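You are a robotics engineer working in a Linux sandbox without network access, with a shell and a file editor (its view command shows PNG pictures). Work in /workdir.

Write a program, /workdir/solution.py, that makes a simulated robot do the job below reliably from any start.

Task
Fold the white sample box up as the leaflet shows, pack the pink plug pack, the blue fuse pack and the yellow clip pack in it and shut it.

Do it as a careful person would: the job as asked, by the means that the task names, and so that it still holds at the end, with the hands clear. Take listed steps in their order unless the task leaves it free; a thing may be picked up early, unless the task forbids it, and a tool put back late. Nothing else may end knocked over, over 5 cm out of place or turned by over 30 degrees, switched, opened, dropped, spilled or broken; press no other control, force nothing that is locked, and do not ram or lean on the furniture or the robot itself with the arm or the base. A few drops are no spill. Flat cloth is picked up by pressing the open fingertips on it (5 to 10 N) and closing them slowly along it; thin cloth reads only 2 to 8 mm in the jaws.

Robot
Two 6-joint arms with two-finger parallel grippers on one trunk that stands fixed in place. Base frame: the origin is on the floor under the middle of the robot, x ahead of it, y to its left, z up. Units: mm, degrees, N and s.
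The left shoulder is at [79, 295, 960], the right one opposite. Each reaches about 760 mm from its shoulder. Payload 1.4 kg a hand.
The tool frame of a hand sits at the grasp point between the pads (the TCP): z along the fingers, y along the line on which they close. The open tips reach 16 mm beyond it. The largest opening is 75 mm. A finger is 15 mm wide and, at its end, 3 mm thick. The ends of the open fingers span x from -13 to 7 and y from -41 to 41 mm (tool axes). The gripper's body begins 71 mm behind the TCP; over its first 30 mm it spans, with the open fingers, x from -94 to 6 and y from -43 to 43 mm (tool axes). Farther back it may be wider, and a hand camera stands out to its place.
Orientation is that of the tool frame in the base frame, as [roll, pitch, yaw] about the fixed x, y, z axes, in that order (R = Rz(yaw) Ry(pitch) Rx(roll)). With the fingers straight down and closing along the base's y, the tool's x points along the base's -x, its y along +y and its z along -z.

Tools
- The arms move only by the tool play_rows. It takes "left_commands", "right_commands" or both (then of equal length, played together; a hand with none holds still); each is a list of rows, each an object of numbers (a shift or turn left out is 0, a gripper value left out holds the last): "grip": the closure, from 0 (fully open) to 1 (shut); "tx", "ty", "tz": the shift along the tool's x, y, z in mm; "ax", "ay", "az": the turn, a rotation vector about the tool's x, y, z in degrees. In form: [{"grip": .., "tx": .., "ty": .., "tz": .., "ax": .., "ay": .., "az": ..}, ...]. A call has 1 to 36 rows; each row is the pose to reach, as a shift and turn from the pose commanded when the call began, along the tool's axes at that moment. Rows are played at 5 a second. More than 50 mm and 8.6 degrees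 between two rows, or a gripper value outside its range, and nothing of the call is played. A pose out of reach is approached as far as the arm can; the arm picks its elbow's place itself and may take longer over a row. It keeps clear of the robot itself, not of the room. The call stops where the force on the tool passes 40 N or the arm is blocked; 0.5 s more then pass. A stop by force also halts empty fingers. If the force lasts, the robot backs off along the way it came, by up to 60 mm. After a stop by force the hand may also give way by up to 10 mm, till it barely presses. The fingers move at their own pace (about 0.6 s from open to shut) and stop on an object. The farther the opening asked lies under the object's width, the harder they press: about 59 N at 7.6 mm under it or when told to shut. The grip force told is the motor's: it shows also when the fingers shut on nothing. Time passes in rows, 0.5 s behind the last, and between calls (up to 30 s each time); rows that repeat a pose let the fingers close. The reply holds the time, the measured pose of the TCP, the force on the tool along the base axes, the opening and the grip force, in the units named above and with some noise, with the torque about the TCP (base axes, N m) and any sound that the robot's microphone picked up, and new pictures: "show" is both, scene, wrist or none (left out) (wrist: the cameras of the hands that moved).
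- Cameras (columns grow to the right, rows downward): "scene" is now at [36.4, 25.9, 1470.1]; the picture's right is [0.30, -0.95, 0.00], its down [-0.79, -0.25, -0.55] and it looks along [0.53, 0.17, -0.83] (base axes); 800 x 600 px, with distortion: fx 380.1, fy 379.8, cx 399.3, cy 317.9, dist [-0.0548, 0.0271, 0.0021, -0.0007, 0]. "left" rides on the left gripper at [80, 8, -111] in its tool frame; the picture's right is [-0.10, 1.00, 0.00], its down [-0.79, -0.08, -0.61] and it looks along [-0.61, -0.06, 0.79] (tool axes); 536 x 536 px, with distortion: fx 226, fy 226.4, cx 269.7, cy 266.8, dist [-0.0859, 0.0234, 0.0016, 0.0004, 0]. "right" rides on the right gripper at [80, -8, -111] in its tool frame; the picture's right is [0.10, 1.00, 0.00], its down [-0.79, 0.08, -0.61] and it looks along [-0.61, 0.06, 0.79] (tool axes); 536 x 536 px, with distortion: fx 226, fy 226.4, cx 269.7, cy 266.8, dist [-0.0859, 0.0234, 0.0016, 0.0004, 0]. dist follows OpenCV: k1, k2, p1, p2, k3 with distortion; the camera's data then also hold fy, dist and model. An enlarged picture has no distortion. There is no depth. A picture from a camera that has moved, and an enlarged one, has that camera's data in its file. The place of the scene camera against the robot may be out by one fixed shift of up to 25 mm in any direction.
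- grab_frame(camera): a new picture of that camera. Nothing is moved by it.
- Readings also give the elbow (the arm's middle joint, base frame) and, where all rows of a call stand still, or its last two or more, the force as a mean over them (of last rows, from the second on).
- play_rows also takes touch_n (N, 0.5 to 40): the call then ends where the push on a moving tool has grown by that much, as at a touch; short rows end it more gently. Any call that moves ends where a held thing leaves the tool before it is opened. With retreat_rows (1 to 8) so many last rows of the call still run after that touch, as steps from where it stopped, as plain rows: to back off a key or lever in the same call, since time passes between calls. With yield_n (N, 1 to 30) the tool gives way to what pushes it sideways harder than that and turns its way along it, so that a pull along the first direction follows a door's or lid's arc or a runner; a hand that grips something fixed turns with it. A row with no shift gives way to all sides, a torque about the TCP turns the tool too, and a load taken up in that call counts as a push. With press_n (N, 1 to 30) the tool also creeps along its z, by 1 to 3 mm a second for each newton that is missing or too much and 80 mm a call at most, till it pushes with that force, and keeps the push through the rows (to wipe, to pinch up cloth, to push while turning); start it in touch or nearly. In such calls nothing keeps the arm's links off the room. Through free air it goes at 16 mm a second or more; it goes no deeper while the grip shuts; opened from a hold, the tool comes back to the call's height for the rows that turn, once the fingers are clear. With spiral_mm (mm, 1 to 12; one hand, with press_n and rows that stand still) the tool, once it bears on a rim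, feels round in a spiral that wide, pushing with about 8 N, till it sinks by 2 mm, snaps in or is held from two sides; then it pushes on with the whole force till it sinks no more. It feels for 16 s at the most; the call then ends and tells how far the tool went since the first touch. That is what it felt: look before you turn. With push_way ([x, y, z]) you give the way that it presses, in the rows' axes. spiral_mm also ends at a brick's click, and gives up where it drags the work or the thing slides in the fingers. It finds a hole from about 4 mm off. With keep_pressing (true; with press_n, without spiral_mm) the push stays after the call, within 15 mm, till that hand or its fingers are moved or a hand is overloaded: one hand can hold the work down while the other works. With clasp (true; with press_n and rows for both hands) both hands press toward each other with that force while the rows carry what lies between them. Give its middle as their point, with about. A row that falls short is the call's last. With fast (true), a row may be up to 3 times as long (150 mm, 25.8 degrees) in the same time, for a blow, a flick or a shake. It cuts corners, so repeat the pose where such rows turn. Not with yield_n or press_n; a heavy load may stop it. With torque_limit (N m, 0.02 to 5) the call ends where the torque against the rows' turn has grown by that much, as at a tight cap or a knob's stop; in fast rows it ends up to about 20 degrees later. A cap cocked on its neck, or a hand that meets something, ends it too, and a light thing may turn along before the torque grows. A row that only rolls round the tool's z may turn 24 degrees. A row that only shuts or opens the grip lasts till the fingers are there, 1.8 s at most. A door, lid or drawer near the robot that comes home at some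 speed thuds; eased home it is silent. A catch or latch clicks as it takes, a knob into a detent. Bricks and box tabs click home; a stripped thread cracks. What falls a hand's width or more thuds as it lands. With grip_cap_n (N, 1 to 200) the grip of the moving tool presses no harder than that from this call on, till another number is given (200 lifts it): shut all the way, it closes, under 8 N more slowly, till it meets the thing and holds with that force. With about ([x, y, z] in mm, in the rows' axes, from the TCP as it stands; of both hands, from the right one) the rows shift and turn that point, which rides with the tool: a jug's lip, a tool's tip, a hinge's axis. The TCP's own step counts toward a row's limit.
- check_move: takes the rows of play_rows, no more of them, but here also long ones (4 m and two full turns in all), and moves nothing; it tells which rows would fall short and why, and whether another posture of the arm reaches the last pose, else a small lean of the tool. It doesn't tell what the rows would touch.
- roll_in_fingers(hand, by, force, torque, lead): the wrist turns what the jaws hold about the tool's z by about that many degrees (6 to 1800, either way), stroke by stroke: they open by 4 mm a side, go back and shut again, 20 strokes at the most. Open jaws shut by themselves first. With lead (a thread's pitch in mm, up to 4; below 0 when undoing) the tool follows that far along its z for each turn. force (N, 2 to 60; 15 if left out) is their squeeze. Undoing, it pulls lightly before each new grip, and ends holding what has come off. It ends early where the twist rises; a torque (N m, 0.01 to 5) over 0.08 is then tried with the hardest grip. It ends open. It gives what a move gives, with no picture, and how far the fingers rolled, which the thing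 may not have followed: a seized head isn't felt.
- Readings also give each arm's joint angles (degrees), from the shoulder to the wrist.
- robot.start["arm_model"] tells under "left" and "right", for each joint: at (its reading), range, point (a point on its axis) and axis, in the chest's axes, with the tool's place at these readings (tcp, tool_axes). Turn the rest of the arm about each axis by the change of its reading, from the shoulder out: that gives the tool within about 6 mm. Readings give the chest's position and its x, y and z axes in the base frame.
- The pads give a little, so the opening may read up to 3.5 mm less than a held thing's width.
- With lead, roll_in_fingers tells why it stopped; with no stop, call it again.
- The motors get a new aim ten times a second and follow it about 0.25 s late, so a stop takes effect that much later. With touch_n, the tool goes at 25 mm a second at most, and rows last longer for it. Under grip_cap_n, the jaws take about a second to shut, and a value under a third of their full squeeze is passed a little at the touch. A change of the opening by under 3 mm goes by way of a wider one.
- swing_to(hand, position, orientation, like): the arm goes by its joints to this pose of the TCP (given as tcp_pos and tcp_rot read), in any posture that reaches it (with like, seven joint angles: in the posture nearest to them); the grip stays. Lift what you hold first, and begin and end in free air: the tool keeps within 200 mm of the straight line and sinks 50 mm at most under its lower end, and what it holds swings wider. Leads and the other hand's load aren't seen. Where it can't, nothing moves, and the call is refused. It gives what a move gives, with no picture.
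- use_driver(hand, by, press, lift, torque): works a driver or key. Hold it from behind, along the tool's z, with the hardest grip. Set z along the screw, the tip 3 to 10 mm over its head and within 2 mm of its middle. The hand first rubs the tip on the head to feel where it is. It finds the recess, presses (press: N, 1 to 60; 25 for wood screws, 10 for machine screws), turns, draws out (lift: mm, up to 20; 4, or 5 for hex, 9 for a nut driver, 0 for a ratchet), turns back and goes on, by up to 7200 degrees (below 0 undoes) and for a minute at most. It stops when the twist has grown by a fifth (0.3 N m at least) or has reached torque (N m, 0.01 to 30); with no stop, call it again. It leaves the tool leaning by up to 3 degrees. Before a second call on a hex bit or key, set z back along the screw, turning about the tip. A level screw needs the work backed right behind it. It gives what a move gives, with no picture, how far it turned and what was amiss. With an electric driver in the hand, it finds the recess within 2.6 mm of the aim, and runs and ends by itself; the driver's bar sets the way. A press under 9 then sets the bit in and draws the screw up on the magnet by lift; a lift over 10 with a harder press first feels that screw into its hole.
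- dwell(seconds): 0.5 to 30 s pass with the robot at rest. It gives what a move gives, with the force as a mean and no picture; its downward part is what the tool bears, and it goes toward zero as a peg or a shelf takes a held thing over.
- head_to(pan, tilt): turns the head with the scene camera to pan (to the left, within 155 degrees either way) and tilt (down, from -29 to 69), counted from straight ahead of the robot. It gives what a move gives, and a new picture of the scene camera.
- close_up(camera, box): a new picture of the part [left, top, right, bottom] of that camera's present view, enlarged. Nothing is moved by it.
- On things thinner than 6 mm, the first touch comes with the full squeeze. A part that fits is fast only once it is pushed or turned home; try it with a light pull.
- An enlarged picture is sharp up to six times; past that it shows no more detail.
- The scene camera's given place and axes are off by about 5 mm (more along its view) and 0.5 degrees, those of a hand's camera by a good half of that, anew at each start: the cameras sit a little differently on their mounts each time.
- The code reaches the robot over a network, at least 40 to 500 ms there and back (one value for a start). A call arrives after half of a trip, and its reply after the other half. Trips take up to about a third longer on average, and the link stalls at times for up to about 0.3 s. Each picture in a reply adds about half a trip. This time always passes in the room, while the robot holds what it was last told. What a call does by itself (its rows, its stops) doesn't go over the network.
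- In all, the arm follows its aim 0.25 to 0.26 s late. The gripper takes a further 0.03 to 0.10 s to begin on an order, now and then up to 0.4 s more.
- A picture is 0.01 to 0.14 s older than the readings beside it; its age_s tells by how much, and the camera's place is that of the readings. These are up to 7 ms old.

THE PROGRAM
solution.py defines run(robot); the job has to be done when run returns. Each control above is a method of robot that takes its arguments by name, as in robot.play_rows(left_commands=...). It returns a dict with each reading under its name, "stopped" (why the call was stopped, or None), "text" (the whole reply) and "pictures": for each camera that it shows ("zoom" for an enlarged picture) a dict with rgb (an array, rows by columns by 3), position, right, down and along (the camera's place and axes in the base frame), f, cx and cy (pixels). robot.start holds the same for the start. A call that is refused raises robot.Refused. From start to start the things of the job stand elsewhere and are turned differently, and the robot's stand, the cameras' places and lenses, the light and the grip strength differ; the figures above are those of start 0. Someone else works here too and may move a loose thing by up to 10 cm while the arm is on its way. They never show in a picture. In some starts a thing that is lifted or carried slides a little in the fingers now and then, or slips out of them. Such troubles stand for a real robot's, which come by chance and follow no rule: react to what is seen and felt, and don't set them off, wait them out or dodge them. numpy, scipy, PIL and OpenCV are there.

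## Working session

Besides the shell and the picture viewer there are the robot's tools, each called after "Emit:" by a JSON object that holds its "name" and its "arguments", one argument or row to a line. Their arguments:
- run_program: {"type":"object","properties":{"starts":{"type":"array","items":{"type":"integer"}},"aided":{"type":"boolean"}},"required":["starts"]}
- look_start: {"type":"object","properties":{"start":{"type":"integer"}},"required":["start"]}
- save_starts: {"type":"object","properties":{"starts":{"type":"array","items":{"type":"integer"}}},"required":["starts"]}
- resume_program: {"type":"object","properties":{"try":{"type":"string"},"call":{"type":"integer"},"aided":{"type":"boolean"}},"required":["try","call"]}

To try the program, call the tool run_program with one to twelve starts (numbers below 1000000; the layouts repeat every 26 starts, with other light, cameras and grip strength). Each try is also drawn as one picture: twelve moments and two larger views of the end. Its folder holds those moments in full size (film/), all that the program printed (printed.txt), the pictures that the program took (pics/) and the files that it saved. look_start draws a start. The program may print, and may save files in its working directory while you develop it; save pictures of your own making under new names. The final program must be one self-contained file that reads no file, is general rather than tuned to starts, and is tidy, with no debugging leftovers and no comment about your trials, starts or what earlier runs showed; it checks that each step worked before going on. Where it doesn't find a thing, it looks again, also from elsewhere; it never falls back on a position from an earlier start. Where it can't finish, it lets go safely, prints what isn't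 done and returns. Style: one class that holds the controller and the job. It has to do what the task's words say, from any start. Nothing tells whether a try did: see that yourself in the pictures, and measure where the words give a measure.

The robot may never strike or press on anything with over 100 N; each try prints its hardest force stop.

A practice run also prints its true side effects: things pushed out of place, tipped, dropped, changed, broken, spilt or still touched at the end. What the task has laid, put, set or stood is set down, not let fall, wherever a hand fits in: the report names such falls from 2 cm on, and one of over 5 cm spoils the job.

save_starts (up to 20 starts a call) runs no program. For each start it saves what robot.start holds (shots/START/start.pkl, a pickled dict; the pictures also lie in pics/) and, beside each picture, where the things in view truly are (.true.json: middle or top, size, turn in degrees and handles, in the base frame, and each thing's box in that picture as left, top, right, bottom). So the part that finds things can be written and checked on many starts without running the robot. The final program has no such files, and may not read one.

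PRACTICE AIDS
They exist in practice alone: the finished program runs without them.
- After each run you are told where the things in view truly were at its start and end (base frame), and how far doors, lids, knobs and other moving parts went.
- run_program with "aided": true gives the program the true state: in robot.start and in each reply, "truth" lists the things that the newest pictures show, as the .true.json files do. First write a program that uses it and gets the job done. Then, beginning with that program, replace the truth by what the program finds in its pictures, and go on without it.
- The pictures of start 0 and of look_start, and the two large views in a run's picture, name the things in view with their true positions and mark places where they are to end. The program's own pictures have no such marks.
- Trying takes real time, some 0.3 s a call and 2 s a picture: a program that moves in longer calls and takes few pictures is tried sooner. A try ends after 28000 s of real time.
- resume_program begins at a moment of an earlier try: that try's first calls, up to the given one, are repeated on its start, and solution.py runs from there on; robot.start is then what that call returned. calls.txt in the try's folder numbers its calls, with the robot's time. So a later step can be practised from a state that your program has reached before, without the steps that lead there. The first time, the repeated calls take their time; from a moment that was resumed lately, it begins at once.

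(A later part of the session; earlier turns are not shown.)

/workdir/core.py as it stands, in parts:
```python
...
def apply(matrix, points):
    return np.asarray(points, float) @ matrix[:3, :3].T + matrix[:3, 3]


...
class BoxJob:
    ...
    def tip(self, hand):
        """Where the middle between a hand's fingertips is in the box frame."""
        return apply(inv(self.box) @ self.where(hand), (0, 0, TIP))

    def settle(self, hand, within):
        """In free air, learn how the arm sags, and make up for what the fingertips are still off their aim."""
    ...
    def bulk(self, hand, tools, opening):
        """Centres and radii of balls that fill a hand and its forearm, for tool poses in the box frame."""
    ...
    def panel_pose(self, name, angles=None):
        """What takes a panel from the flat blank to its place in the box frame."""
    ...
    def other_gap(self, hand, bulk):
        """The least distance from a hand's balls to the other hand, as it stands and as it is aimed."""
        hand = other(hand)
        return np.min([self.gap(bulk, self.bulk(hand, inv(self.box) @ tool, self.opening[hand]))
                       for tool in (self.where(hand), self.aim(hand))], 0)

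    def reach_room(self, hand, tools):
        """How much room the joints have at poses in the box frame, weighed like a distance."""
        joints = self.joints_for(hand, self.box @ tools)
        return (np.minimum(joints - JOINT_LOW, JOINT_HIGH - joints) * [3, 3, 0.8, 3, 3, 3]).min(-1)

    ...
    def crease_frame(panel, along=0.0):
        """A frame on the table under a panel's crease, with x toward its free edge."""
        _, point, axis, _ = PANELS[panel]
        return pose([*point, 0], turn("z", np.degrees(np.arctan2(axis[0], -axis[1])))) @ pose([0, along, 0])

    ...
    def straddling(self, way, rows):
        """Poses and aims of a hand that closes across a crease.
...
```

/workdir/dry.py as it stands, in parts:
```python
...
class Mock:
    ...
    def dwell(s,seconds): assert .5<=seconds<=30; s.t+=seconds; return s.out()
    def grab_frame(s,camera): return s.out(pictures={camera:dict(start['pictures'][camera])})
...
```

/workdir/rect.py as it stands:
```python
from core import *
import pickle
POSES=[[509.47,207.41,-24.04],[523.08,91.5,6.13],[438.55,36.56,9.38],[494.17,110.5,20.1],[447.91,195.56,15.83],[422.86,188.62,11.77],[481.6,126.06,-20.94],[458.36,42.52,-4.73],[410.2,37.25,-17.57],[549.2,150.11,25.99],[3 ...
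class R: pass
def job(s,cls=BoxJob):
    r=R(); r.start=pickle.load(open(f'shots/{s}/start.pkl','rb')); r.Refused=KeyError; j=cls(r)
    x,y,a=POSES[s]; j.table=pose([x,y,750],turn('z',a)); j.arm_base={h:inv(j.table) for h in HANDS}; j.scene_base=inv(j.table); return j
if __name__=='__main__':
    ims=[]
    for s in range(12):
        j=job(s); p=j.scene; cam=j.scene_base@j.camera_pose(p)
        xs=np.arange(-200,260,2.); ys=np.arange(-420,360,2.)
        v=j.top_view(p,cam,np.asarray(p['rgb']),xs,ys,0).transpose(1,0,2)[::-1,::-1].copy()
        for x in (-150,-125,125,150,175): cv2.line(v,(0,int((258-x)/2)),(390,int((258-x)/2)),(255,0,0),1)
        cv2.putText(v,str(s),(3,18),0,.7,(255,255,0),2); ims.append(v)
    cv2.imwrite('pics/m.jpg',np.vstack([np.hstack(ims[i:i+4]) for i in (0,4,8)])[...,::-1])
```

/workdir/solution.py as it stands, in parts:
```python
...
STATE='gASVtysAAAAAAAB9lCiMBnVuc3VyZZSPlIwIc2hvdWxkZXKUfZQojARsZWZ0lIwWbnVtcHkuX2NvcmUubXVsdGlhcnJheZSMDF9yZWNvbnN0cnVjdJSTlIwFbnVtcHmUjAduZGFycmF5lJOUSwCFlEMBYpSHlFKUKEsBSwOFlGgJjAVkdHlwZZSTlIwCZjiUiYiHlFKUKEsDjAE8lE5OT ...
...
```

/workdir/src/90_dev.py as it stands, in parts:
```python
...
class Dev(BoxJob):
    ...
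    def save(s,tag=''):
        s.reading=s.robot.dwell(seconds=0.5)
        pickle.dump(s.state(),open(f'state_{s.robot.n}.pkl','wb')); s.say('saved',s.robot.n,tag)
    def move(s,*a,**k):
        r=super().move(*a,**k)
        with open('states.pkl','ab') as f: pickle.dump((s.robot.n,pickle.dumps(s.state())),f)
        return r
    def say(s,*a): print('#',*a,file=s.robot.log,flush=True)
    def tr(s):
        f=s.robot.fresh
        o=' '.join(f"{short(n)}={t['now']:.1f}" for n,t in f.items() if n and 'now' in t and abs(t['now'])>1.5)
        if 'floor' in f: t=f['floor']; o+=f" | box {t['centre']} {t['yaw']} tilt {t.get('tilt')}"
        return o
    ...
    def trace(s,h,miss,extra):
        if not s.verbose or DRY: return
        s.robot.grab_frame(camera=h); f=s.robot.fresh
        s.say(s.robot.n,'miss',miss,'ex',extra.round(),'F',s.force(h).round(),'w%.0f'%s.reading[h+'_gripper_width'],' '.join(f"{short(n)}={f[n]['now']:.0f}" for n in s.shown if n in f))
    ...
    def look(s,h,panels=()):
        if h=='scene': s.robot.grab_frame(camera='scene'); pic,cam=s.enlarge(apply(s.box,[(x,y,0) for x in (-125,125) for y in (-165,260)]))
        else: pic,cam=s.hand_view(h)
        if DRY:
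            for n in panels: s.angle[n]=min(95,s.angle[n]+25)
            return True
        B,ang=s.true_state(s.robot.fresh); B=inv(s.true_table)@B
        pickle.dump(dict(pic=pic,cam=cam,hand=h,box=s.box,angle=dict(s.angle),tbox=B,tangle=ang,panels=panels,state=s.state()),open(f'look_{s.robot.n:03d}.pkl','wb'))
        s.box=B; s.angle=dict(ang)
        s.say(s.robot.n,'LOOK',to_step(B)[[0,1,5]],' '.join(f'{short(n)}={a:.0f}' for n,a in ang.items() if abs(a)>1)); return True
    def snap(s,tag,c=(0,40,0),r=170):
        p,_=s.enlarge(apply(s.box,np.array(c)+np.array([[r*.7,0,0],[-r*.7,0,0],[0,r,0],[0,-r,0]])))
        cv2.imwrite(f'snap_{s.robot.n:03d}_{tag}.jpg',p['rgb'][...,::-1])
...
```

```bash
cd /workdir
cat > exp/e42.py <<'E'

def outer(x,z,r,w,*rest): return (x-w*np.cos(np.radians(r)),z-w*np.sin(np.radians(r)),r,w,*rest)
def run(robot):
    j=Dev(robot,STATE); z=np.zeros(3)
    def go(way,rows,**k):
        rows=np.array(rows,float); tools,aims=j.straddling(way,rows[:,:6]); h=way[0]
        j.say(h,'room',j.reach_room(h,aims).min().round(),'gap',j.other_gap(h,j.bulk(h,aims,rows[0,3])).min().round(),rows[-1,:6])
        for t,a,r in zip(tools,aims,rows):
            j.move(h,[a],8.,r[3],5*int(r[7]),**k)
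            if r[6]<5: j.settle(h,r[6])
            j.trace(h,apply(t,(0,0,16))-j.tip(h),z)
    j.shown=['back','lid','flap']
    j.look('right')
    R=('right',j.crease_frame('front'),1,8)
    L=('left',j.crease_frame('back'),-1,0)
    rest=41
    def row(back,lid,flap,ml,off=0,a=25):
        A=dict(back=back,lid=lid,flap=flap); F=j.panel_pose('flap',A)
        p=apply(F,(0,217.6+a,-1.5-off))[1:]; c=apply(F,(0,217.6,1.5))[1:]; l=apply(j.panel_pose('lid',A),(0,104.7,1.5))[1:]
        mf=(0.035+0.0025*(flap-rest))*(off==0)
        f=np.linalg.solve([[-(p-c)[1],(p-c)[0]],[-(p-l)[1],(p-l)[0]]],[mf*1000,ml*1000])
        return (-61.5-p[0],p[1],-50,0,f[0],-f[1])
    go(R,[(45,80,-50,0,0,0,9,0),(30,122,-50,0,0,0,9,0),(*row(82,66,rest,0,8),2,0),(*row(82,66,rest+4,.14),9,0)])
    go(L,[(-70,112,-30,0,0,0,9,0),outer(14,50,-38,66,0,0,9,1),outer(9,36,-40,66,0,0,2,0),outer(3,36,-40,66,1,0,9,0)]); j.save()
    for b,l,f in ((86,62,58),(87,62,74),(88,62,88),(88,63,101)):
        r=row(b,l,f,.19); go(R,[(*r,9,0)]); go(L,[outer(3,36,-40,66,r[4],0,9,0)])
    j.snap('a',(0,0,30),110); j.save()
    go(R,[(*row(88,70,103,.2),9,0),(*row(88,77,103,.2),9,0)])
    go(L,[outer(3,36,-24,62,r[4],2,9,0),outer(3,36,-16,60,r[4],6,9,0)])
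    go(R,[(20,70,-50,0,0,0,9,0)])
    go(L,[outer(5,33,-10,60,0,12,9,1),outer(5,33,-10,60,0,18,9,1)]); j.save()
    go(L,[outer(5,35,-10,60,0,0,9,0),outer(15,110,-10,60,0,0,9,0)])
    for t in (5,10,30,30): j.robot.dwell(seconds=t); j.robot.grab_frame(camera='right'); j.say(t,j.tr()[:90])
    j.snap('c',(0,0,30),110)
E
sed -i 's/for n in panels: s.angle\[n\]=min/for n in panels: s.angle[n]=min/' src/90_dev.py
./b e42 066 545 room
```

```text
# right room 46.0 gap 32.0 [ -8.2 101.4 -50.    0.    1.1   1.7]
# left room 35.0 gap 46.0 [-47.6  78.4 -40.   66.    1.    0. ]
# right room 50.0 gap 61.0 [ -6.5  96.2 -50.    0.    2.1   2.5]
# left room 44.0 gap 58.0 [-47.6  78.4 -40.   66.    2.1   0. ]
# right room 50.0 gap 51.0 [ -8.2  87.9 -50.    0.    3.8   3. ]
# left room 44.0 gap 47.0 [-47.6  78.4 -40.   66.    3.8   0. ]
# right room 50.0 gap 40.0 [-10.9  81.5 -50.    0.    5.1   3.3]
# left room 44.0 gap 37.0 [-47.6  78.4 -40.   66.    5.1   0. ]
# right room 50.0 gap 31.0 [-15.2  76.6 -50.    0.    6.4   3.6]
# left room 44.0 gap 27.0 [-47.6  78.4 -40.   66.    6.4   0. ]
# right room 50.0 gap 32.0 [-11.6  49.  -50.    0.    7.3   2.1]
# left room 38.0 gap 10.0 [-54.7  52.5 -16.   60.    6.4   6. ]
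# right room 47.0 gap 66.0 [ 20.  70. -50.   0.   0.   0.]
# left room 38.0 gap 92.0 [-54.1  43.4 -10.   60.    0.   18. ]
# left room 28.0 gap 84.0 [-44.1 120.4 -10.   60.    0.    0. ]
dry ok 0s
```

```bash
cd /workdir && sed -i 's/outer(3,36,-24,62,r\[4\],2,9,0),outer(3,36,-16,60,r\[4\],6,9,0)/outer(3,34,-27,56,r[4],2,9,0),outer(3,32,-21,54,r[4],6,9,0)/' exp/e42.py && ./b e42 066 545 'left room' | tail -3
```

```text
# left room 38.0 gap 92.0 [-54.1  43.4 -10.   60.    0.   18. ]
# left room 28.0 gap 84.0 [-44.1 120.4 -10.   60.    0.    0. ]
dry ok 0s
```

Emit:
{"name": "resume_program", "arguments": {
  "try": "runs/066_start7",
  "call": 545,
  "aided": true
}}

```text
start 7: the program ran to its end; ended at 1217 s after 67 calls; force stops 0; side effects: sample box lid is still touched; picture: runs/068_start7/film.png
truly, at the start (base frame, mm): white sample box middle [458.0, 43.0, 751.0], turned -5.0 degrees; pink plug pack middle [357.0, -225.0, 759.0], turned -95.0 degrees; white sample box inside top [458.0, 44.0, 753.0], turned -5.0 degrees; blue fuse pack middle [452.0, -289.0, 759.0], turned 8.0 degrees; yellow clip pack middle [484.0, -187.0, 759.0], turned -68.0 degrees; blue trial plug middle [405.0, -365.0, 794.0], turned -90.0 degrees; white sample box left side middle [365.0, 50.0, 751.0], turned to -0.0 degrees (shut 90.0, open 0.0); white sample box left front ear middle [358.0, -35.0, 751.0], turned to -0.0 degrees (shut 90.0, open 0.0); red trial plug middle [405.0, -430.0, 794.0], turned -90.0 degrees; white sample box left back ear middle [372.0, 133.0, 751.0], turned to 0.0 degrees (shut 90.0, open 0.0); white sample box inner wall middle [447.0, -90.0, 751.0], turned to 0.0 degrees (shut 90.0, open 0.0); white twin adaptor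 middle [507.0, -400.0, 786.0], turned -90.0 degrees; white sample box front wall middle [451.0, -40.0, 751.0], turned to -0.0 degrees (shut 90.0, open 0.0); white sample box wall top middle [449.0, -65.0, 751.0], turned to -0.0 degrees (shut 90.0, open 0.0); white sample box back wall middle [465.0, 126.0, 751.0], turned to -0.0 degrees (shut 90.0, open 0.0); white sample box left lid wing middle [389.0, 213.0, 751.0], turned to 0.0 degrees (shut 90.0, open 0.0)
truly, at the end (base frame, mm): white sample box middle [426.0, 20.0, 751.0], turned -6.0 degrees; pink plug pack middle [357.0, -225.0, 759.0], turned -95.0 degrees; white sample box inside top [427.0, 22.0, 753.0], turned -6.0 degrees; blue fuse pack middle [452.0, -289.0, 759.0], turned 8.0 degrees; yellow clip pack middle [484.0, -187.0, 759.0], turned -68.0 degrees; white sample box wall top middle [420.0, -38.0, 795.0], turned to 89.0 degrees (shut 90.0, open 0.0); white sample box lid middle [432.0, 75.0, 838.0], turned to 60.6 degrees (shut 90.0, open 0.0); white sample box front wall middle [420.0, -42.0, 773.0], turned to 89.3 degrees (shut 90.0, open 0.0); white sample box inner wall middle [421.0, -34.0, 773.0], turned to 90.1 degrees (shut 90.0, open 0.0); white sample box lid flap middle [429.0, 41.0, 902.0], turned to -8.6 degrees (shut 90.0, open 0.0); white sample box left front ear middle [376.0, -34.0, 773.0], turned to 89.5 degrees (shut 90.0, open 0.0); white sample box right lid wing middle [498.0, 53.0, 832.0], turned to 87.5 degrees (shut 90.0, open 0.0); white sample box left lid wing middle [364.0, 67.0, 832.0], turned to 91.3 degrees (shut 90.0, open 0.0); white sample box right side middle [498.0, 13.0, 773.0], turned to 89.8 degrees (shut 90.0, open 0.0); white sample box back wall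 middle [434.0, 92.0, 770.0], turned to 59.2 degrees (shut 90.0, open 0.0); white sample box right back ear middle [479.0, 74.0, 773.0], turned to 87.3 degrees (shut 90.0, open 0.0)
truly, parts that move: white sample box left side turns from 90 (shut) to 0 (open) degrees: -0 at the start, -0 to 89.2 on the way, 89.1 at the end; white sample box left front ear turns from 90 (shut) to 0 (open) degrees: -0 at the start, -0 to 89.5 on the way, 89.5 at the end; white sample box left back ear turns from 90 (shut) to 0 (open) degrees: 0 at the start, 0 to 89.3 on the way, 89.3 at the end; white sample box inner wall turns from 90 (shut) to 0 (open) degrees: 0 at the start, 0 to 90.1 on the way, 90.1 at the end; white sample box front wall turns from 90 (shut) to 0 (open) degrees: -0 at the start, -0 to 89.3 on the way, 89.3 at the end; white sample box wall top turns from 90 (shut) to 0 (open) degrees: -0 at the start, -0 to 89.1 on the way, 89 at the end; white sample box back wall turns from 90 (shut) to 0 (open) degrees: -0 at the start, -0 to 90.6 on the way, 59.2 at the end; white sample box left lid wing turns from 90 (shut) to 0 (open) degrees: 0 at the start, 0 to 93.2 on the way, 91.3 at the end
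```

```bash
cd /workdir; W=150 ./lg | grep -v room | sed 's/ex \[0. 0. 0.\]//'; ./wm 2 - 'snap*.jpg'
```

```text
/workdir/runs/068_start7
# 546 LOOK [-27.4   2.6  -0.5] front=89 rim=89 inner=90 back=83 lid=67 flap=41 FS=89 FFE=90 FBE=83 FW=88 NS=89 NFE=90 NBE=89 NW=93
# 548 miss [-1.4 -1.4 -1.2]  F [ 2.  0. -1.] w0 back=82 lid=66 flap=41
# 550 miss [-2.   0.6 -0.1]  F [-1.  0. -1.] w0 back=82 lid=66 flap=41
# 554 miss [-1.3 -0.8 -1. ]  F [0. 0. 1.] w0 back=82 lid=66 flap=41
# 556 miss [ 2.1 -0.3  6. ]  F [-1. -2.  1.] w0 back=82 lid=67 flap=50
# 558 miss [0.9 1.4 1.4]  F [ 4. -0.  0.] w0 back=83 lid=67 flap=50
# 560 miss [-0.8 -0.7 -0.8]  F [-0. -0.  0.] w66 back=82 lid=67 flap=50
# 563 miss [ 0.7 -0.7  1.3]  F [ 1. -1.  1.] w66 back=83 lid=67 flap=50
# 565 miss [1.7 1.  1.3]  F [-0.  1.  0.] w66 back=82 lid=67 flap=54
# saved 566 
# 568 miss [ 1.9 -2.3  6.6]  F [ 0. -0.  2.] w0 back=83 lid=68 flap=62
# 570 miss [2.1 2.7 0.9]  F [-1.  1. -1.] w66 back=83 lid=67 flap=65
# 572 miss [ 2.8 -2.8  6.3]  F [ 2. -2.  3.] w0 back=83 lid=69 flap=78
# 574 miss [2.3 4.7 0.7]  F [-0.  3.  1.] w66 back=83 lid=68 flap=82
# 576 miss [ 2.9 -3.6  5.4]  F [-1. -2.  1.] w0 back=83 lid=70 flap=96
# 578 miss [2.  6.4 0.3]  F [ 2.  4. -1.] w66 back=83 lid=69 flap=100
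# 580 miss [ 3.3 -4.5  4.8]  F [ 3. -3.  1.] w0 back=84 lid=70 flap=118
# 582 miss [2.3 7.7 0. ]  F [ 1.  5. -1.] w66 back=84 lid=70 flap=121
# saved 584 
# 586 miss [  5.5 -11.9   2.3]  F [ 0. -2.  0.] w0 back=81 lid=64 flap=119
# 588 miss [  4.7 -15.1  -3.5]  F [-1. -2.  1.] w0 back=80 lid=64 flap=108
# 590 miss [  4.2  25.2 -17. ]  F [-0.  3.  5.] w57 back=83 lid=61 flap=120
# 592 miss [  4.3  31.2 -17.6]  F [-2.  3.  9.] w54 back=87 lid=65 flap=135
# 594 miss [4.3 3.1 8.2]  F [-0.  1. -0.] w0 back=85 lid=67 flap=52
# 596 miss [ 4.1 17.8  3.9]  F [-0. -2. 12.] w61 back=87 lid=96 flap=-60
# 598 miss [ 5.1 17.   5.6]  F [ 0. -2. 20.] w61 back=87 lid=97 flap=-69
# saved 599 
# 601 miss [ 2.8  7.8 -2.4]  F [ 0. -0.  1.] w60 back=87 lid=91 flap=-36
# 603 miss [0.9 4.5 1.6]  F [ 1. -0. -1.] w60 back=60 lid=61 flap=-9
# 5 rim=89.0 lid=60.7 front=89.3 inner=90.0 flap=-8.7 NFE=89.5 FW=87.5 NW=91.3 back=60.3 FS=90
# 10 rim=89.0 lid=60.7 front=89.3 inner=90.0 flap=-8.7 NFE=89.5 FW=87.5 NW=91.3 back=60.0 FS=89
# 30 rim=89.0 lid=60.6 front=89.3 inner=90.0 flap=-8.7 NFE=89.5 FW=87.5 NW=91.3 FS=89.9 back=59
# 30 rim=89.0 lid=60.6 front=89.3 inner=90.1 flap=-8.6 NFE=89.5 FW=87.5 NW=91.3 FS=89.8 back=59
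```

View /workdir/pics/m.jpg

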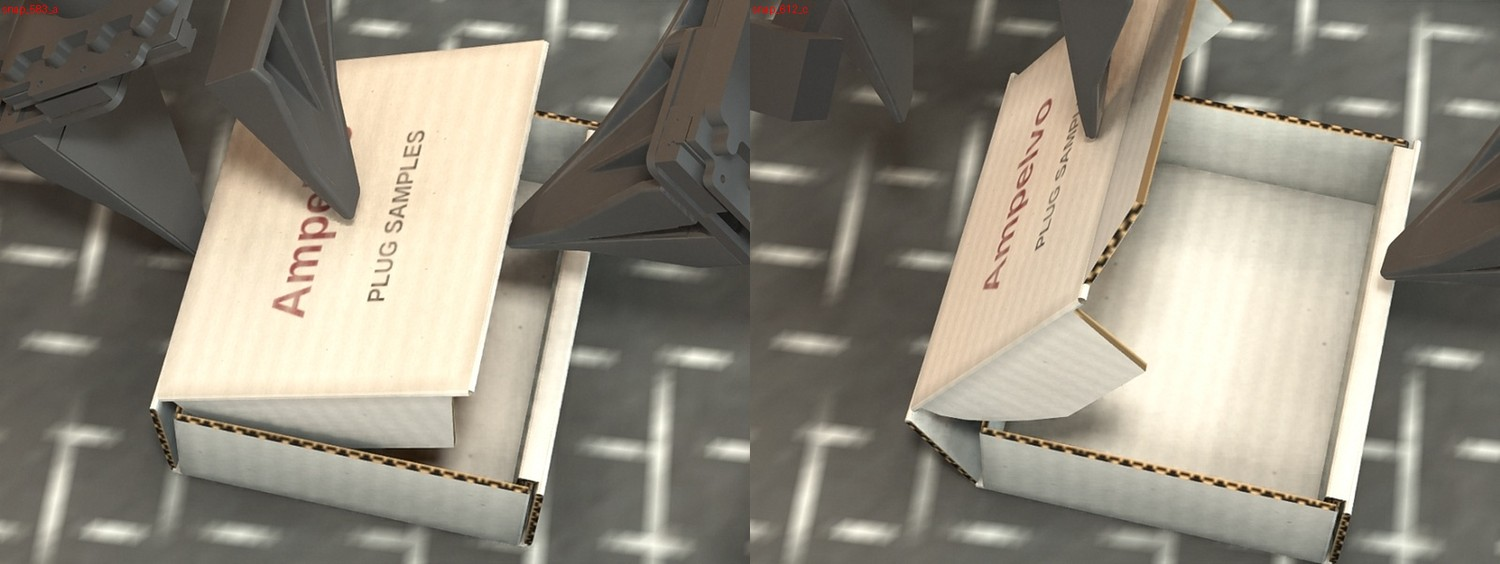

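```bash
cd /workdir; python3 - <<'E'
s=open('exp/e42.py').read()
a=s.index("    go(R,[(45,80"); b=s.index("    go(R,[(20,70,-50")
s=s[:a]+'''    for roll,w,x,zz in ((-33,62,-10,71),(-28,58,-9,61),(-23,56,-8,52)):
        go(L,[outer(3,36,roll,w,5.1,1,9,0)]); go(R,[(x,zz,-50,0,5.1,2.5,9,0)])
    go(L,[outer(3,33,-20,54,4.5,5,9,0)]); j.save()
'''+s[b:]
open('exp/e43.py','w').write(s.replace("    j.look('right')\n",""))
E
./b e43 068 577 'room' | cut -c1-30
```

```text
# left room 42.0 gap 34.0 [-49
# right room 49.0 gap 31.0 [-1
# left room 41.0 gap 31.0 [-48
# right room 48.0 gap 32.0 [ -
# left room 39.0 gap 29.0 [-48
# right room 48.0 gap 31.0 [ -
# left room 39.0 gap 43.0 [-47
# right room 46.0 gap 83.0 [ 2
# left room 36.0 gap 92.0 [-54
# left room 27.0 gap 84.0 [-44
dry ok 0s
```

Emit:
{"name": "resume_program", "arguments": {
  "try": "runs/068_start7",
  "call": 577,
  "aided": true
}}

```text
start 7: the program ran to its end; ended at 1219 s after 35 calls; force stops 0; side effects: none; picture: runs/069_start7/film.png
truly, at the start (base frame, mm): white sample box middle [458.0, 43.0, 751.0], turned -5.0 degrees; pink plug pack middle [357.0, -225.0, 759.0], turned -95.0 degrees; white sample box inside top [458.0, 44.0, 753.0], turned -5.0 degrees; blue fuse pack middle [452.0, -289.0, 759.0], turned 8.0 degrees; yellow clip pack middle [484.0, -187.0, 759.0], turned -68.0 degrees; blue trial plug middle [405.0, -365.0, 794.0], turned -90.0 degrees; white sample box left side middle [365.0, 50.0, 751.0], turned to -0.0 degrees (shut 90.0, open 0.0); white sample box left front ear middle [358.0, -35.0, 751.0], turned to -0.0 degrees (shut 90.0, open 0.0); red trial plug middle [405.0, -430.0, 794.0], turned -90.0 degrees; white sample box left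 back ear middle [372.0, 133.0, 751.0], turned to 0.0 degrees (shut 90.0, open 0.0); white sample box inner wall middle [447.0, -90.0, 751.0], turned to 0.0 degrees (shut 90.0, open 0.0); white twin adaptor middle [507.0, -400.0, 786.0], turned -90.0 degrees; white sample box front wall middle [451.0, -40.0, 751.0], turned to -0.0 degrees (shut 90.0, open 0.0); white sample box wall top middle [449.0, -65.0, 751.0], turned to -0.0 degrees (shut 90.0, open 0.0); white sample box back wall middle [465.0, 126.0, 751.0], turned to -0.0 degrees (shut 90.0, open 0.0); white sample box left lid wing middle [389.0, 213.0, 751.0], turned to 0.0 degrees (shut 90.0, open 0.0)
truly, at the end (base frame, mm): white sample box middle [427.0, 29.0, 751.0], turned -6.0 degrees; pink plug pack middle [357.0, -225.0, 759.0], turned -95.0 degrees; white sample box inside top [427.0, 31.0, 753.0], turned -6.0 degrees; blue fuse pack middle [452.0, -289.0, 759.0], turned 8.0 degrees; yellow clip pack middle [484.0, -187.0, 759.0], turned -68.0 degrees; white sample box wall top middle [420.0, -29.0, 795.0], turned to 89.0 degrees (shut 90.0, open 0.0); white sample box front wall middle [420.0, -33.0, 773.0], turned to 89.3 degrees (shut 90.0, open 0.0); white sample box inner wall middle [421.0, -25.0, 773.0], turned to 90.0 degrees (shut 90.0, open 0.0); white sample box lid flap middle [421.0, -21.0, 771.0], turned to 83.4 degrees (shut 90.0, open 0.0); white sample box left front ear middle [376.0, -24.0, 773.0], turned to 89.5 degrees (shut 90.0, open 0.0); white sample box lid middle [428.0, 36.0, 791.0], turned to 96.0 degrees (shut 90.0, open 0.0); white sample box back wall middle [434.0, 91.0, 773.0], turned to 87.3 degrees (shut 90.0, open 0.0); white sample box right side middle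 [498.0, 21.0, 773.0], turned to 89.8 degrees (shut 90.0, open 0.0); white sample box right lid wing middle [495.0, 27.0, 775.0], turned to 87.6 degrees (shut 90.0, open 0.0); white sample box right back ear middle [480.0, 82.0, 773.0], turned to 89.3 degrees (shut 90.0, open 0.0); white sample box left back ear middle [386.0, 92.0, 773.0], turned to 89.3 degrees (shut 90.0, open 0.0)
truly, parts that move: white sample box left side turns from 90 (shut) to 0 (open) degrees: -0 at the start, -0 to 89.8 on the way, 89.8 at the end; white sample box left front ear turns from 90 (shut) to 0 (open) degrees: -0 at the start, -0 to 89.5 on the way, 89.5 at the end; white sample box left back ear turns from 90 (shut) to 0 (open) degrees: 0 at the start, 0 to 89.4 on the way, 89.3 at the end; white sample box inner wall turns from 90 (shut) to 0 (open) degrees: 0 at the start, 0 to 90 on the way, 90 at the end; white sample box front wall turns from 90 (shut) to 0 (open) degrees: -0 at the start, -0 to 89.3 on the way, 89.3 at the end; white sample box wall top turns from 90 (shut) to 0 (open) degrees: -0 at the start, -0 to 89.1 on the way, 89 at the end; white sample box back wall turns from 90 (shut) to 0 (open) degrees: -0 at the start, -0 to 87.3 on the way, 87.3 at the end; white sample box left lid wing turns from 90 (shut) to 0 (open) degrees: 0 at the start, 0 to 93.2 on the way, 92.4 at the end
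```

```bash
cd /workdir; W=150 ./lg | grep -v room | sed 's/ex \[0. 0. 0.\]//'; ./wm 2 - 'snap*.jpg'
```

```text
/workdir/runs/069_start7
# 579 miss [ 2.7  8.6 -0.8]  F [0. 3. 1.] w63 back=85 lid=70 flap=106
# 581 miss [ 3.1 -4.6  1.4]  F [ 0. -4.  3.] w0 back=84 lid=72 flap=114
# 583 miss [ 2.3 10.5 -2.9]  F [4. 4. 1.] w63 back=84 lid=74 flap=119
# 585 miss [ 3.5 -3.6  6.7]  F [-0. -3. -0.] w0 back=84 lid=74 flap=120
# 587 miss [ 1.5 17.4 -6.1]  F [-1.  4.  2.] w57 back=85 lid=75 flap=132
# 589 miss [ 3.4 -5.1  5.1]  F [ 0. -2.  2.] w0 back=85 lid=75 flap=128
# 591 miss [ 1.7 18.  -6. ]  F [-0.  1.  6.] w54 back=85 lid=80 flap=138
# saved 592 
# 594 miss [-1.6 -0.1  1.1]  F [ 2. -1. -2.] w0 back=86 lid=83 flap=92
# 596 miss [ 6.3 10.   3.1]  F [-1. -1. 14.] w60 back=87 lid=96 flap=83
# 598 miss [7.1 9.9 4.1]  F [ 1. -0. 22.] w60 back=87 lid=96 flap=83
# saved 599 
# 601 miss [2.8 6.6 0.5]  F [-1.  1. -0.] w60 back=87 lid=96 flap=83
# 603 miss [0.7 2.6 2.1]  F [-1.  0. -1.] w60 back=87 lid=96 flap=83
# 5 rim=89.0 front=89.3 inner=90.0 flap=83.4 NFE=89.5 lid=96.0 back=87.3 FS=89.8 NBE=89.3 NW=9
# 10 rim=89.0 front=89.3 inner=90.0 flap=83.4 NFE=89.5 lid=96.0 back=87.3 FS=89.8 NBE=89.3 NW=9
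# 30 rim=89.0 front=89.3 inner=90.0 flap=83.4 NFE=89.5 lid=96.0 back=87.3 FS=89.8 NBE=89.3 NW=9
# 30 rim=89.0 front=89.3 inner=90.0 flap=83.4 NFE=89.5 lid=96.0 back=87.3 FS=89.8 NBE=89.3 NW=9
```

```bash
cd /workdir; for e in 31 33 34 35 36; do echo "== $e"; grep -v '^def \|^$\|j=Dev' exp/e$e.py | cut -c1-260; done; for r in 052 055 057; do W=150 ./lg runs/${r}_start7 | grep 'miss\|LOOK\|runs' | sed 's/  */ /g'; done
```

```text
== 31
    rows=np.array([(101,3,-45,0,0,0,3,0),(80,2,-45,0,1,0,4,0),(69,14,-45,0,4,-1.5,6,0),(58,35,-42,0,3,-1.5,8,0),(46,50,-38,0,2,-1.5,8,0),(31,61,-34,10,2,-1,8,0),(14,68,-29,20,2,0,8,0),(-2,69,-24,25,2,1,6,0),(-16,66,-22,25,2,2.5,4,0),
      (-17,58,-22,25,2,7,4,0),(-17,52,-22,25,2,13,3,0),(-17,49,-22,25,2,15,3,6),(-17,48,-22,25,2,15,3,6),(-17,47,-22,25,2,15,3,6),(-18,41,-10,22,1,13,3,0),(-17,33,0,21,1,10,3,0),(-13,27,0,16,1,6,3,0),(-7,26,0,8,1,3,3,1)])
    h='right'; way=(h,j.crease_frame('front'),1,0); tools,aims=j.straddling(way,rows[:,:6])
    tr=j.trace; j.trace=lambda h,m,e: j.opening[h]>1 and j.where(h)[2,3]<75 and tr(h,m,e)
    j.follow(h,tools,aims,rows[:,3],rows[:,6],rows[:,7],grip_cap_n=25)
    j.save(); j.snap('b',(0,-50,20),100)
== 33
    def go(rows,**k):
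        rows=np.array(rows,float); tools,aims=j.straddling(way,rows[:,:6]); j.follow(h,tools,aims,rows[:,3],rows[:,6],rows[:,7],**k)
    j.shown=j.shown[:3]
    go([(102,25,5,0,0,0,9,0),(102,5,5,0,0,0,3,0),(93,5,5,0,2,0,5,0),(86.5,15,5,0,6,0,6,0),(76.5,21,5,0,6,0,6,0),(66.5,23,5,0,5,0,6,0),(54,24,3,0,5,0,6,0),(40.5,27,0,0,7.5,2.5,5,0),(30.3,22.4,0,0,6,6,4,0),(24,15.8,0,0,3.5,7.5,3,3),(45,32,0,0,0,0,20,0),(62,60,-8
    j.save()
    go([(33,63,-10,44,0,0,9,0),(26,26,-10,44,0,0,4,0),(46,23,-10,0,0,0,9,1),(32,42,-2,0,1.5,-4,6,0),(20,53,6,0,3,-3,6,0),(11,59,8,0,3.5,-2,5,0),(10,48,5,44,0,0,20,1)],grip_cap_n=30)
    j.save()
== 34
    def go(rows,**k):
        rows=np.array(rows,float); tools,aims=j.straddling(way,rows[:,:6]); j.follow(h,tools,aims,rows[:,3],rows[:,6],rows[:,7],**k)
    j.shown=j.shown[:4]+['near side']
    go([outer(*r) for r in [(60,95,-20,30,0,0,20,0),(85,50,-48,20,0,0,20,0),(56,21,-50,20,0,0,4,0),(40,29,-50,20,2,0,5,0),(25,34,-50,20,3,-1,4,0),(14,36,-50,22,4,-1,4,0),(5,35,-48,30,5,0,3,0),
      (3.5,33,-40,34,5,1,3,0),(3.5,31.5,-28,31,4,5,3,3),(3.5,31,-12,27,3,6,3,5),(3.5,27,0,24,2,6,3,3),(2.5,25,0,17,1,5,3,1),(2,25,0,8,1,5,3,2)]],grip_cap_n=25)
    j.save()
    j.move(h,[],12,0,rest=20); j.trace(h,z,z)
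    j.move(h,[],12,0,rest=20,grip_cap_n=60); j.trace(h,z,z); j.save()
== 35
    for w in (18,13,8,0): j.move(h,[],12,w,rest=5,grip_cap_n=25); j.trace(h,z,z)
    j.st('a',h)
    j.move(h,[],12,0,rest=20,grip_cap_n=60); j.trace(h,z,z)
    j.move(h,[],12,20,rest=5); j.trace(h,z,z)
== 36
    def go(rows,**k):
        rows=np.array(rows,float); tools,aims=j.straddling(way,rows[:,:6]); j.follow(h,tools,aims,rows[:,3],rows[:,6],rows[:,7],**k)
    j.move(h,[],12,36,rest=2)
    go([(-21,60,0,36,0,0,9,0),(-3.3,58,0,0,0,0,1.5,1),(-3.3,50,0,0,0,0,1.5,0)])
    A=inv(j.box)@j.aim(h)
    for f in (2,8,14,20,26):
        j.move(h,[j.pushing(h,pose([0,0,-4])@A,[0,0,-f])],12,rest=10); j.st('p',h); j.trace(h,z,z)
    j.move(h,[A,pose([0,0,40])@A],12); j.trace(h,z,z)
    j.park('right'); j.park('left'); j.look('scene'); j.save(); j.snap('a',(0,0,20),110)
runs/052_start7
# 168 miss [-4.5 -2.6 -1.5] ex [-3. -2. -1.] F [ 1. -1. 0.] w0 front=0 rim=13 inner=7 NFE=78 FFE=94 NS=82 FS=78
# 170 miss [-1.3 -1.3 0.7] ex [-4. -3. -1.] F [1. 1. 0.] w0 front=0 rim=13 inner=7 NFE=78 FFE=94 NS=82 FS=78
# 172 miss [ 1.5 0.6 -2.2] ex [-3. -2. -2.] F [-0. -1. 0.] w0 front=0 rim=14 inner=8 NFE=78 FFE=94 NS=82 FS=78
# 174 miss [0.6 5.4 2.9] ex [-3. 1. -0.] F [-2. -5. 2.] w0 front=-0 rim=22 inner=12 NFE=78 FFE=94 NS=82 FS=78
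# 176 miss [ 0.8 1. -0.7] ex [-2. 2. -1.] F [-1. -6. 1.] w0 front=0 rim=26 inner=16 NFE=78 FFE=94 NS=82 FS=78
# 178 miss [-1.2 -3.7 1.2] ex [-3. -0. 0.] F [ 0. -3. -3.] w0 front=17 rim=31 inner=17 NFE=78 FFE=94 NS=82 FS=78
# 180 miss [-1.2 -3.8 0.4] ex [-4. -3. 1.] F [-1. -1. -3.] w0 front=37 rim=28 inner=15 NFE=78 FFE=94 NS=82 FS=78
# 182 miss [ 0.2 -2.4 0.5] ex [-4. -5. 1.] F [-1. -2. -2.] w10 front=52 rim=27 inner=15 NFE=79 FFE=94 NS=80 FS=78
# 184 miss [-0.1 -0.9 -1.6] ex [-4. -6. -0.] F [-1. -2. 1.] w24 front=66 rim=26 inner=15 NFE=83 FFE=94 NS=78 FS=78
# 186 miss [ 0.1 -3.1 -2.5] ex [-4. -8. -2.] F [-3. -2. 1.] w38 front=80 rim=26 inner=14 NFE=87 FFE=94 NS=78 FS=78
# 188 miss [-0.2 -0.3 -1. ] ex [-4. -8. -3.] F [-1. -2. 2.] w38 front=90 rim=27 inner=15 NFE=94 FFE=94 NS=78 FS=78
# 190 miss [ 0. 2.5 -0.5] ex [-4. -6. -3.] F [-1. -2. 5.] w38 front=92 rim=36 inner=21 NFE=98 FFE=99 NS=78 FS=78
# 192 miss [ 0.3 4.5 -4.7] ex [-4. -3. -6.] F [-2. -1. 9.] w38 front=92 rim=35 inner=34 NFE=98 FFE=99 NS=78 FS=78
# 194 miss [0.2 3.5 0.8] ex [-3. -1. -6.] F [-1. -3. 9.] w38 front=92 rim=30 inner=58 NFE=96 FFE=97 NS=78 FS=78
# 196 miss [0.3 3.5 1.2] ex [-3. 2. -5.] F [-3. -3. 10.] w38 front=92 rim=31 inner=59 NFE=96 FFE=97 NS=79 FS=79
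# 198 miss [0.3 3.1 1.2] ex [-3. 4. -4.] F [-1. -3. 9.] w38 front=92 rim=32 inner=59 NFE=97 FFE=97 NS=79 FS=79
# 200 miss [-0.1 2.5 -6.2] ex [-3. 6. -8.] F [-1. -3. 9.] w31 front=92 rim=33 inner=60 NFE=97 FFE=97 NS=80 FS=80
# 202 miss [ 0.3 2.4 -5.1] ex [ -3. 8. -12.] F [-2. -4. 11.] w31 front=92 rim=34 inner=62 NFE=97 FFE=97 NS=80 FS=80
# 204 miss [ 0.1 2.2 -3.9] ex [ -3. 9. -15.] F [-1. -4. 12.] w31 front=92 rim=33 inner=67 NFE=96 FFE=96 NS=80 FS=80
# 206 miss [-0.7 -4.4 4.5] ex [ -3. 6. -11.] F [-0. -3. 9.] w31 front=91 rim=28 inner=88 NFE=93 FFE=93 NS=81 FS=81
# 208 miss [-1.1 -4. -0.2] ex [ -4. 3. -12.] F [-2. -2. 10.] w28 front=91 rim=28 inner=96 NFE=92 FFE=92 NS=82 FS=82
runs/055_start7
# 168 miss [-3.6 -1.3 -0.1] ex [-3. -1. -0.] F [-1. -1. 0.] w0 front=0 rim=13 inner=7
# 170 miss [-2. -1.5 -1.3] ex [-4. -2. -1.] F [-1. -2. 1.] w0 front=0 rim=13 inner=7
# 172 miss [-2.3 -0.3 -2.7] ex [-6. -2. -3.] F [ 2. -1. -0.] w0 front=-0 rim=14 inner=8
# 174 miss [-2.5 -0.6 -2.5] ex [-7. -3. -5.] F [-2. -7. 1.] w0 front=-0 rim=23 inner=14
# 176 miss [-2.1 2.9 -4. ] ex [-9. -1. -7.] F [-0. -7. 4.] w0 front=-0 rim=31 inner=19
# 178 miss [ -2.1 0.1 -10.3] ex [-10. -1. -15.] F [-3. -8. 6.] w0 front=-0 rim=44 inner=27
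# 180 miss [ -2.5 -2.4 -10.4] ex [-12. -2. -22.] F [ 1. -6. 12.] w0 front=-0 rim=45 inner=28
# 182 miss [-2.4 8.1 -4.4] ex [-14. 3. -25.] F [ 3. -6. 10.] w0 front=-0 rim=33 inner=23
# 184 miss [-2.3 15.2 2.3] ex [-15. 14. -23.] F [ 1. -12. 8.] w0 front=-0 rim=26 inner=18
# 186 miss [-1.9 27.3 4.8] ex [-17. 25. -20.] F [ -1. -13. 8.] w0 front=-0 rim=25 inner=17
# 188 miss [ -2.3 4.9 -10.5] ex [-18. 25. -25.] F [-3. -9. 14.] w0 front=2 rim=63 inner=62
# 190 miss [ 2.6 -62.9 8.9] ex [-16. -19. -19.] F [0. 1. 2.] w0 front=1 rim=48 inner=29
# 192 miss [ 5.6 -21.6 8.8] ex [-12. -25. -13.] F [2. 1. 0.] w0 front=1 rim=48 inner=29
# 194 miss [ 6.2 -25.3 4.2] ex [ -8. -25. -10.] F [ 0. 0. -1.] w0 front=1 rim=48 inner=29
# 196 miss [ 0.6 -28.5 -0.9] ex [ -8. -25. -10.] F [-1. 0. -0.] w0 front=1 rim=48 inner=29
# 198 miss [ 0.5 -28.5 -0.8] ex [ -7. -25. -11.] F [-1. -1. -1.] w0 front=1 rim=48 inner=29
# 200 miss [ -0.6 -27.8 -1.1] ex [ -8. -25. -12.] F [-0. -0. 0.] w0 front=1 rim=48 inner=29
# 202 miss [ 7.5 -11.3 16.8] ex [ -2. -25. 0.] F [-2. -1. 0.] w0 front=1 rim=48 inner=29
# 204 miss [ 5.7 -9.8 10. ] ex [ 2. -25. 7.] F [-1. -0. -0.] w0 front=1 rim=48 inner=29
# 206 miss [ 1.5 -9.2 4.4] ex [ 3. -25. 10.] F [-1. -0. -1.] w0 front=1 rim=48 inner=29
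# 208 miss [ 0.8 -9.2 1.7] ex [ 3. -25. 11.] F [ 1. 0. -1.] w0 front=1 rim=48 inner=29
# 210 miss [ 5.7 11.8 6.2] ex [ 7. -17. 16.] F [-1. -0. 0.] w0 front=1 rim=48 inner=29
# 212 miss [0.5 4.5 2.1] ex [ 7. -14. 17.] F [-1. -1. 0.] w0 front=1 rim=48 inner=29
# 214 miss [-0.4 1.7 1. ] ex [ 7. -12. 18.] F [-1. -1. 0.] w0 front=1 rim=48 inner=29
# 216 miss [-10.2 8.7 -15.2] ex [ 0. -6. 7.] F [-0. 0. -0.] w0 front=1 rim=48 inner=29
# 218 miss [ -6. 3.2 -10. ] ex [-4. -4. 0.] F [-1. -0. 1.] w0 front=1 rim=48 inner=29
# 220 miss [0.5 1.8 2.1] ex [-4. -3. 2.] F [ 2. 1. -1.] w0 front=1 rim=46 inner=27
# 223 miss [-3.1 -1.6 -1.1] ex [-2. -1. -1.] F [-3. -2. 1.] w44 front=1 rim=46 inner=27
# 225 miss [-3.5 -0.2 -0.8] ex [-5. -1. -1.] F [1. 0. 1.] w44 front=1 rim=46 inner=27
# 227 miss [-1.2 4. 2.3] ex [-5. 2. 0.] F [ 0. -0. -0.] w2 front=1 rim=52 inner=28
# 229 miss [-0.5 3.7 -6. ] ex [-6. 4. -4.] F [-3. -5. -2.] w2 front=37 rim=37 inner=15
# 231 miss [-0.5 3.1 -5.8] ex [-6. 6. -8.] F [-2. -5. -0.] w2 front=37 rim=38 inner=15
# 233 miss [-0.4 3.7 -3.6] ex [ -6. 9. -10.] F [-2. -7. -0.] w2 front=34 rim=42 inner=15
# 235 miss [-0.5 2.2 -3.4] ex [ -7. 10. -13.] F [-3. -8. 1.] w2 front=52 rim=37 inner=10
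# 237 miss [-0.4 -3.3 -3.7] ex [ -7. 8. -15.] F [ 2. -4. 3.] w3 front=71 rim=30 inner=-2
# 239 miss [ 2.8 -9.2 20.9] ex [-5. 2. -1.] F [ 1. 1. -0.] w44 front=30 rim=48 inner=20
# 241 miss [ 1.1 -3. 7.4] ex [-4. -0. 4.] F [-0. 0. -0.] w44 front=30 rim=48 inner=20
runs/057_start7
# 244 miss [-5.8 -2.1 2.7] ex [-3. -1. 2.] F [ 3. 2. -0.] w30 front=30 rim=48 inner=20 NS=78
# 246 miss [-1.9 -1.3 -2. ] ex [-5. -2. 0.] F [ 0. -0. 2.] w20 front=30 rim=48 inner=20 NS=78
# 248 miss [ 1.4 1.5 -2.1] ex [-4. -1. -1.] F [-1. -1. 1.] w20 front=30 rim=48 inner=20 NS=78
# 250 miss [-0.4 -4.5 -3.7] ex [-4. -4. -3.] F [-3. -2. 0.] w20 front=47 rim=57 inner=20 NS=78
# 252 miss [-0.7 -4. -3.9] ex [-4. -6. -5.] F [ 1. -1. 1.] w20 front=47 rim=57 inner=20 NS=78
# 254 miss [-1.7 -3.2 -3.2] ex [-5. -8. -7.] F [ 0. -1. 2.] w20 front=47 rim=57 inner=20 NS=78
# 256 miss [-1.1 -1.3 -4. ] ex [ -6. -9. -10.] F [-1. -2. 0.] w20 front=57 rim=58 inner=20 NS=77
# 258 miss [-1. -1.3 -3.8] ex [ -7. -10. -12.] F [-0. -1. 1.] w20 front=57 rim=58 inner=20 NS=77
# 260 miss [-1.5 -1.1 -3. ] ex [ -8. -10. -14.] F [-1. -1. 2.] w20 front=57 rim=60 inner=20 NS=77
# 262 miss [-0.9 -1.3 -6. ] ex [ -8. -11. -16.] F [-1. -3. 3.] w22 front=73 rim=49 inner=20 NS=76
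# 264 miss [-0.9 -2.5 -6.2] ex [ -9. -13. -16.] F [-1. -3. 3.] w22 front=74 rim=49 inner=20 NS=76
# 266 miss [-0.9 -3.2 -6.4] ex [ -9. -15. -16.] F [-1. -4. 3.] w22 front=76 rim=49 inner=20 NS=76
# 268 miss [-1. -3.1 -6.7] ex [-10. -16. -16.] F [ 1. -2. 3.] w22 front=76 rim=49 inner=20 NS=76
# 270 miss [-0.7 2. -0.1] ex [-10. -15. -16.] F [-0. -3. 1.] w30 front=79 rim=52 inner=20 NS=76
# 272 miss [-0.2 -2.1 1.1] ex [-10. -16. -15.] F [-1. -2. 1.] w35 front=89 rim=52 inner=21 NS=78
# 274 miss [ 0.4 -0.8 0.8] ex [-10. -16. -15.] F [-1. -4. 7.] w31 front=92 rim=52 inner=36 NS=82
# 276 miss [ 0.4 -2. -4.8] ex [-10. -16. -16.] F [-1. -5. 12.] w27 front=91 rim=60 inner=36 NS=85
# 278 miss [ 0.2 -2.3 -3. ] ex [-10. -16. -16.] F [-1. -4. 11.] w27 front=91 rim=65 inner=36 NS=87
# 280 miss [-0.1 -2.1 0.4] ex [-10. -16. -16.] F [-1. -3. 10.] w27 front=90 rim=79 inner=38 NS=90
# 282 miss [ 6.8 -0.1 24.8] ex [ -6. -16. -11.] F [0. 0. 3.] w25 front=88 rim=96 inner=62 NS=90
# 284 miss [ 6.4 1. 24.4] ex [ -2. -15. -6.] F [-1. 1. -0.] w25 front=88 rim=96 inner=62 NS=90
# 286 miss [ 6.2 1.6 23.8] ex [ 2. -14. -1.] F [-1. 1. -2.] w25 front=88 rim=96 inner=62 NS=90
# 288 miss [ 5.8 1.6 22.7] ex [ 5. -14. 4.] F [-1. 1. -2.] w25 front=88 rim=96 inner=62 NS=90
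# 290 miss [ 5.7 2.4 19.7] ex [ 9. -12. 9.] F [-1. 2. -3.] w18 front=88 rim=79 inner=88 NS=89
# 292 miss [ 5.4 2.9 19.3] ex [ 12. -10. 14.] F [-2. 1. -5.] w18 front=88 rim=78 inner=89 NS=89
# 294 miss [ 4.4 3.5 14.6] ex [15. -8. 16.] F [-2. 1. -3.] w17 front=89 rim=78 inner=90 NS=89
# 297 miss [-0.5 3.7 5.3] ex [14. -6. 16.] F [ 0. 2. -1.] w10 front=90 rim=70 inner=108 NS=88
# 299 miss [-0.1 5. 5.1] ex [14. -3. 16.] F [-1. 1. -1.] w10 front=90 rim=70 inner=108 NS=88
# 301 miss [-0. 5.1 4.5] ex [14. 0. 16.] F [-1. -0. -1.] w10 front=90 rim=70 inner=108 NS=88
# 303 miss [0.1 4.8 4. ] ex [14. 3. 16.] F [-2. -1. -1.] w10 front=90 rim=70 inner=109 NS=88
# 306 miss [0. 0. 0.] ex [0. 0. 0.] F [-1. -1. -1.] w9 front=90 rim=74 inner=106 NS=88
# 308 miss [0. 0. 0.] ex [0. 0. 0.] F [-1. -1. -1.] w9 front=90 rim=74 inner=106 NS=88
```

```bash
cd /workdir
python3 rect.py
```

```text
(no output)
```

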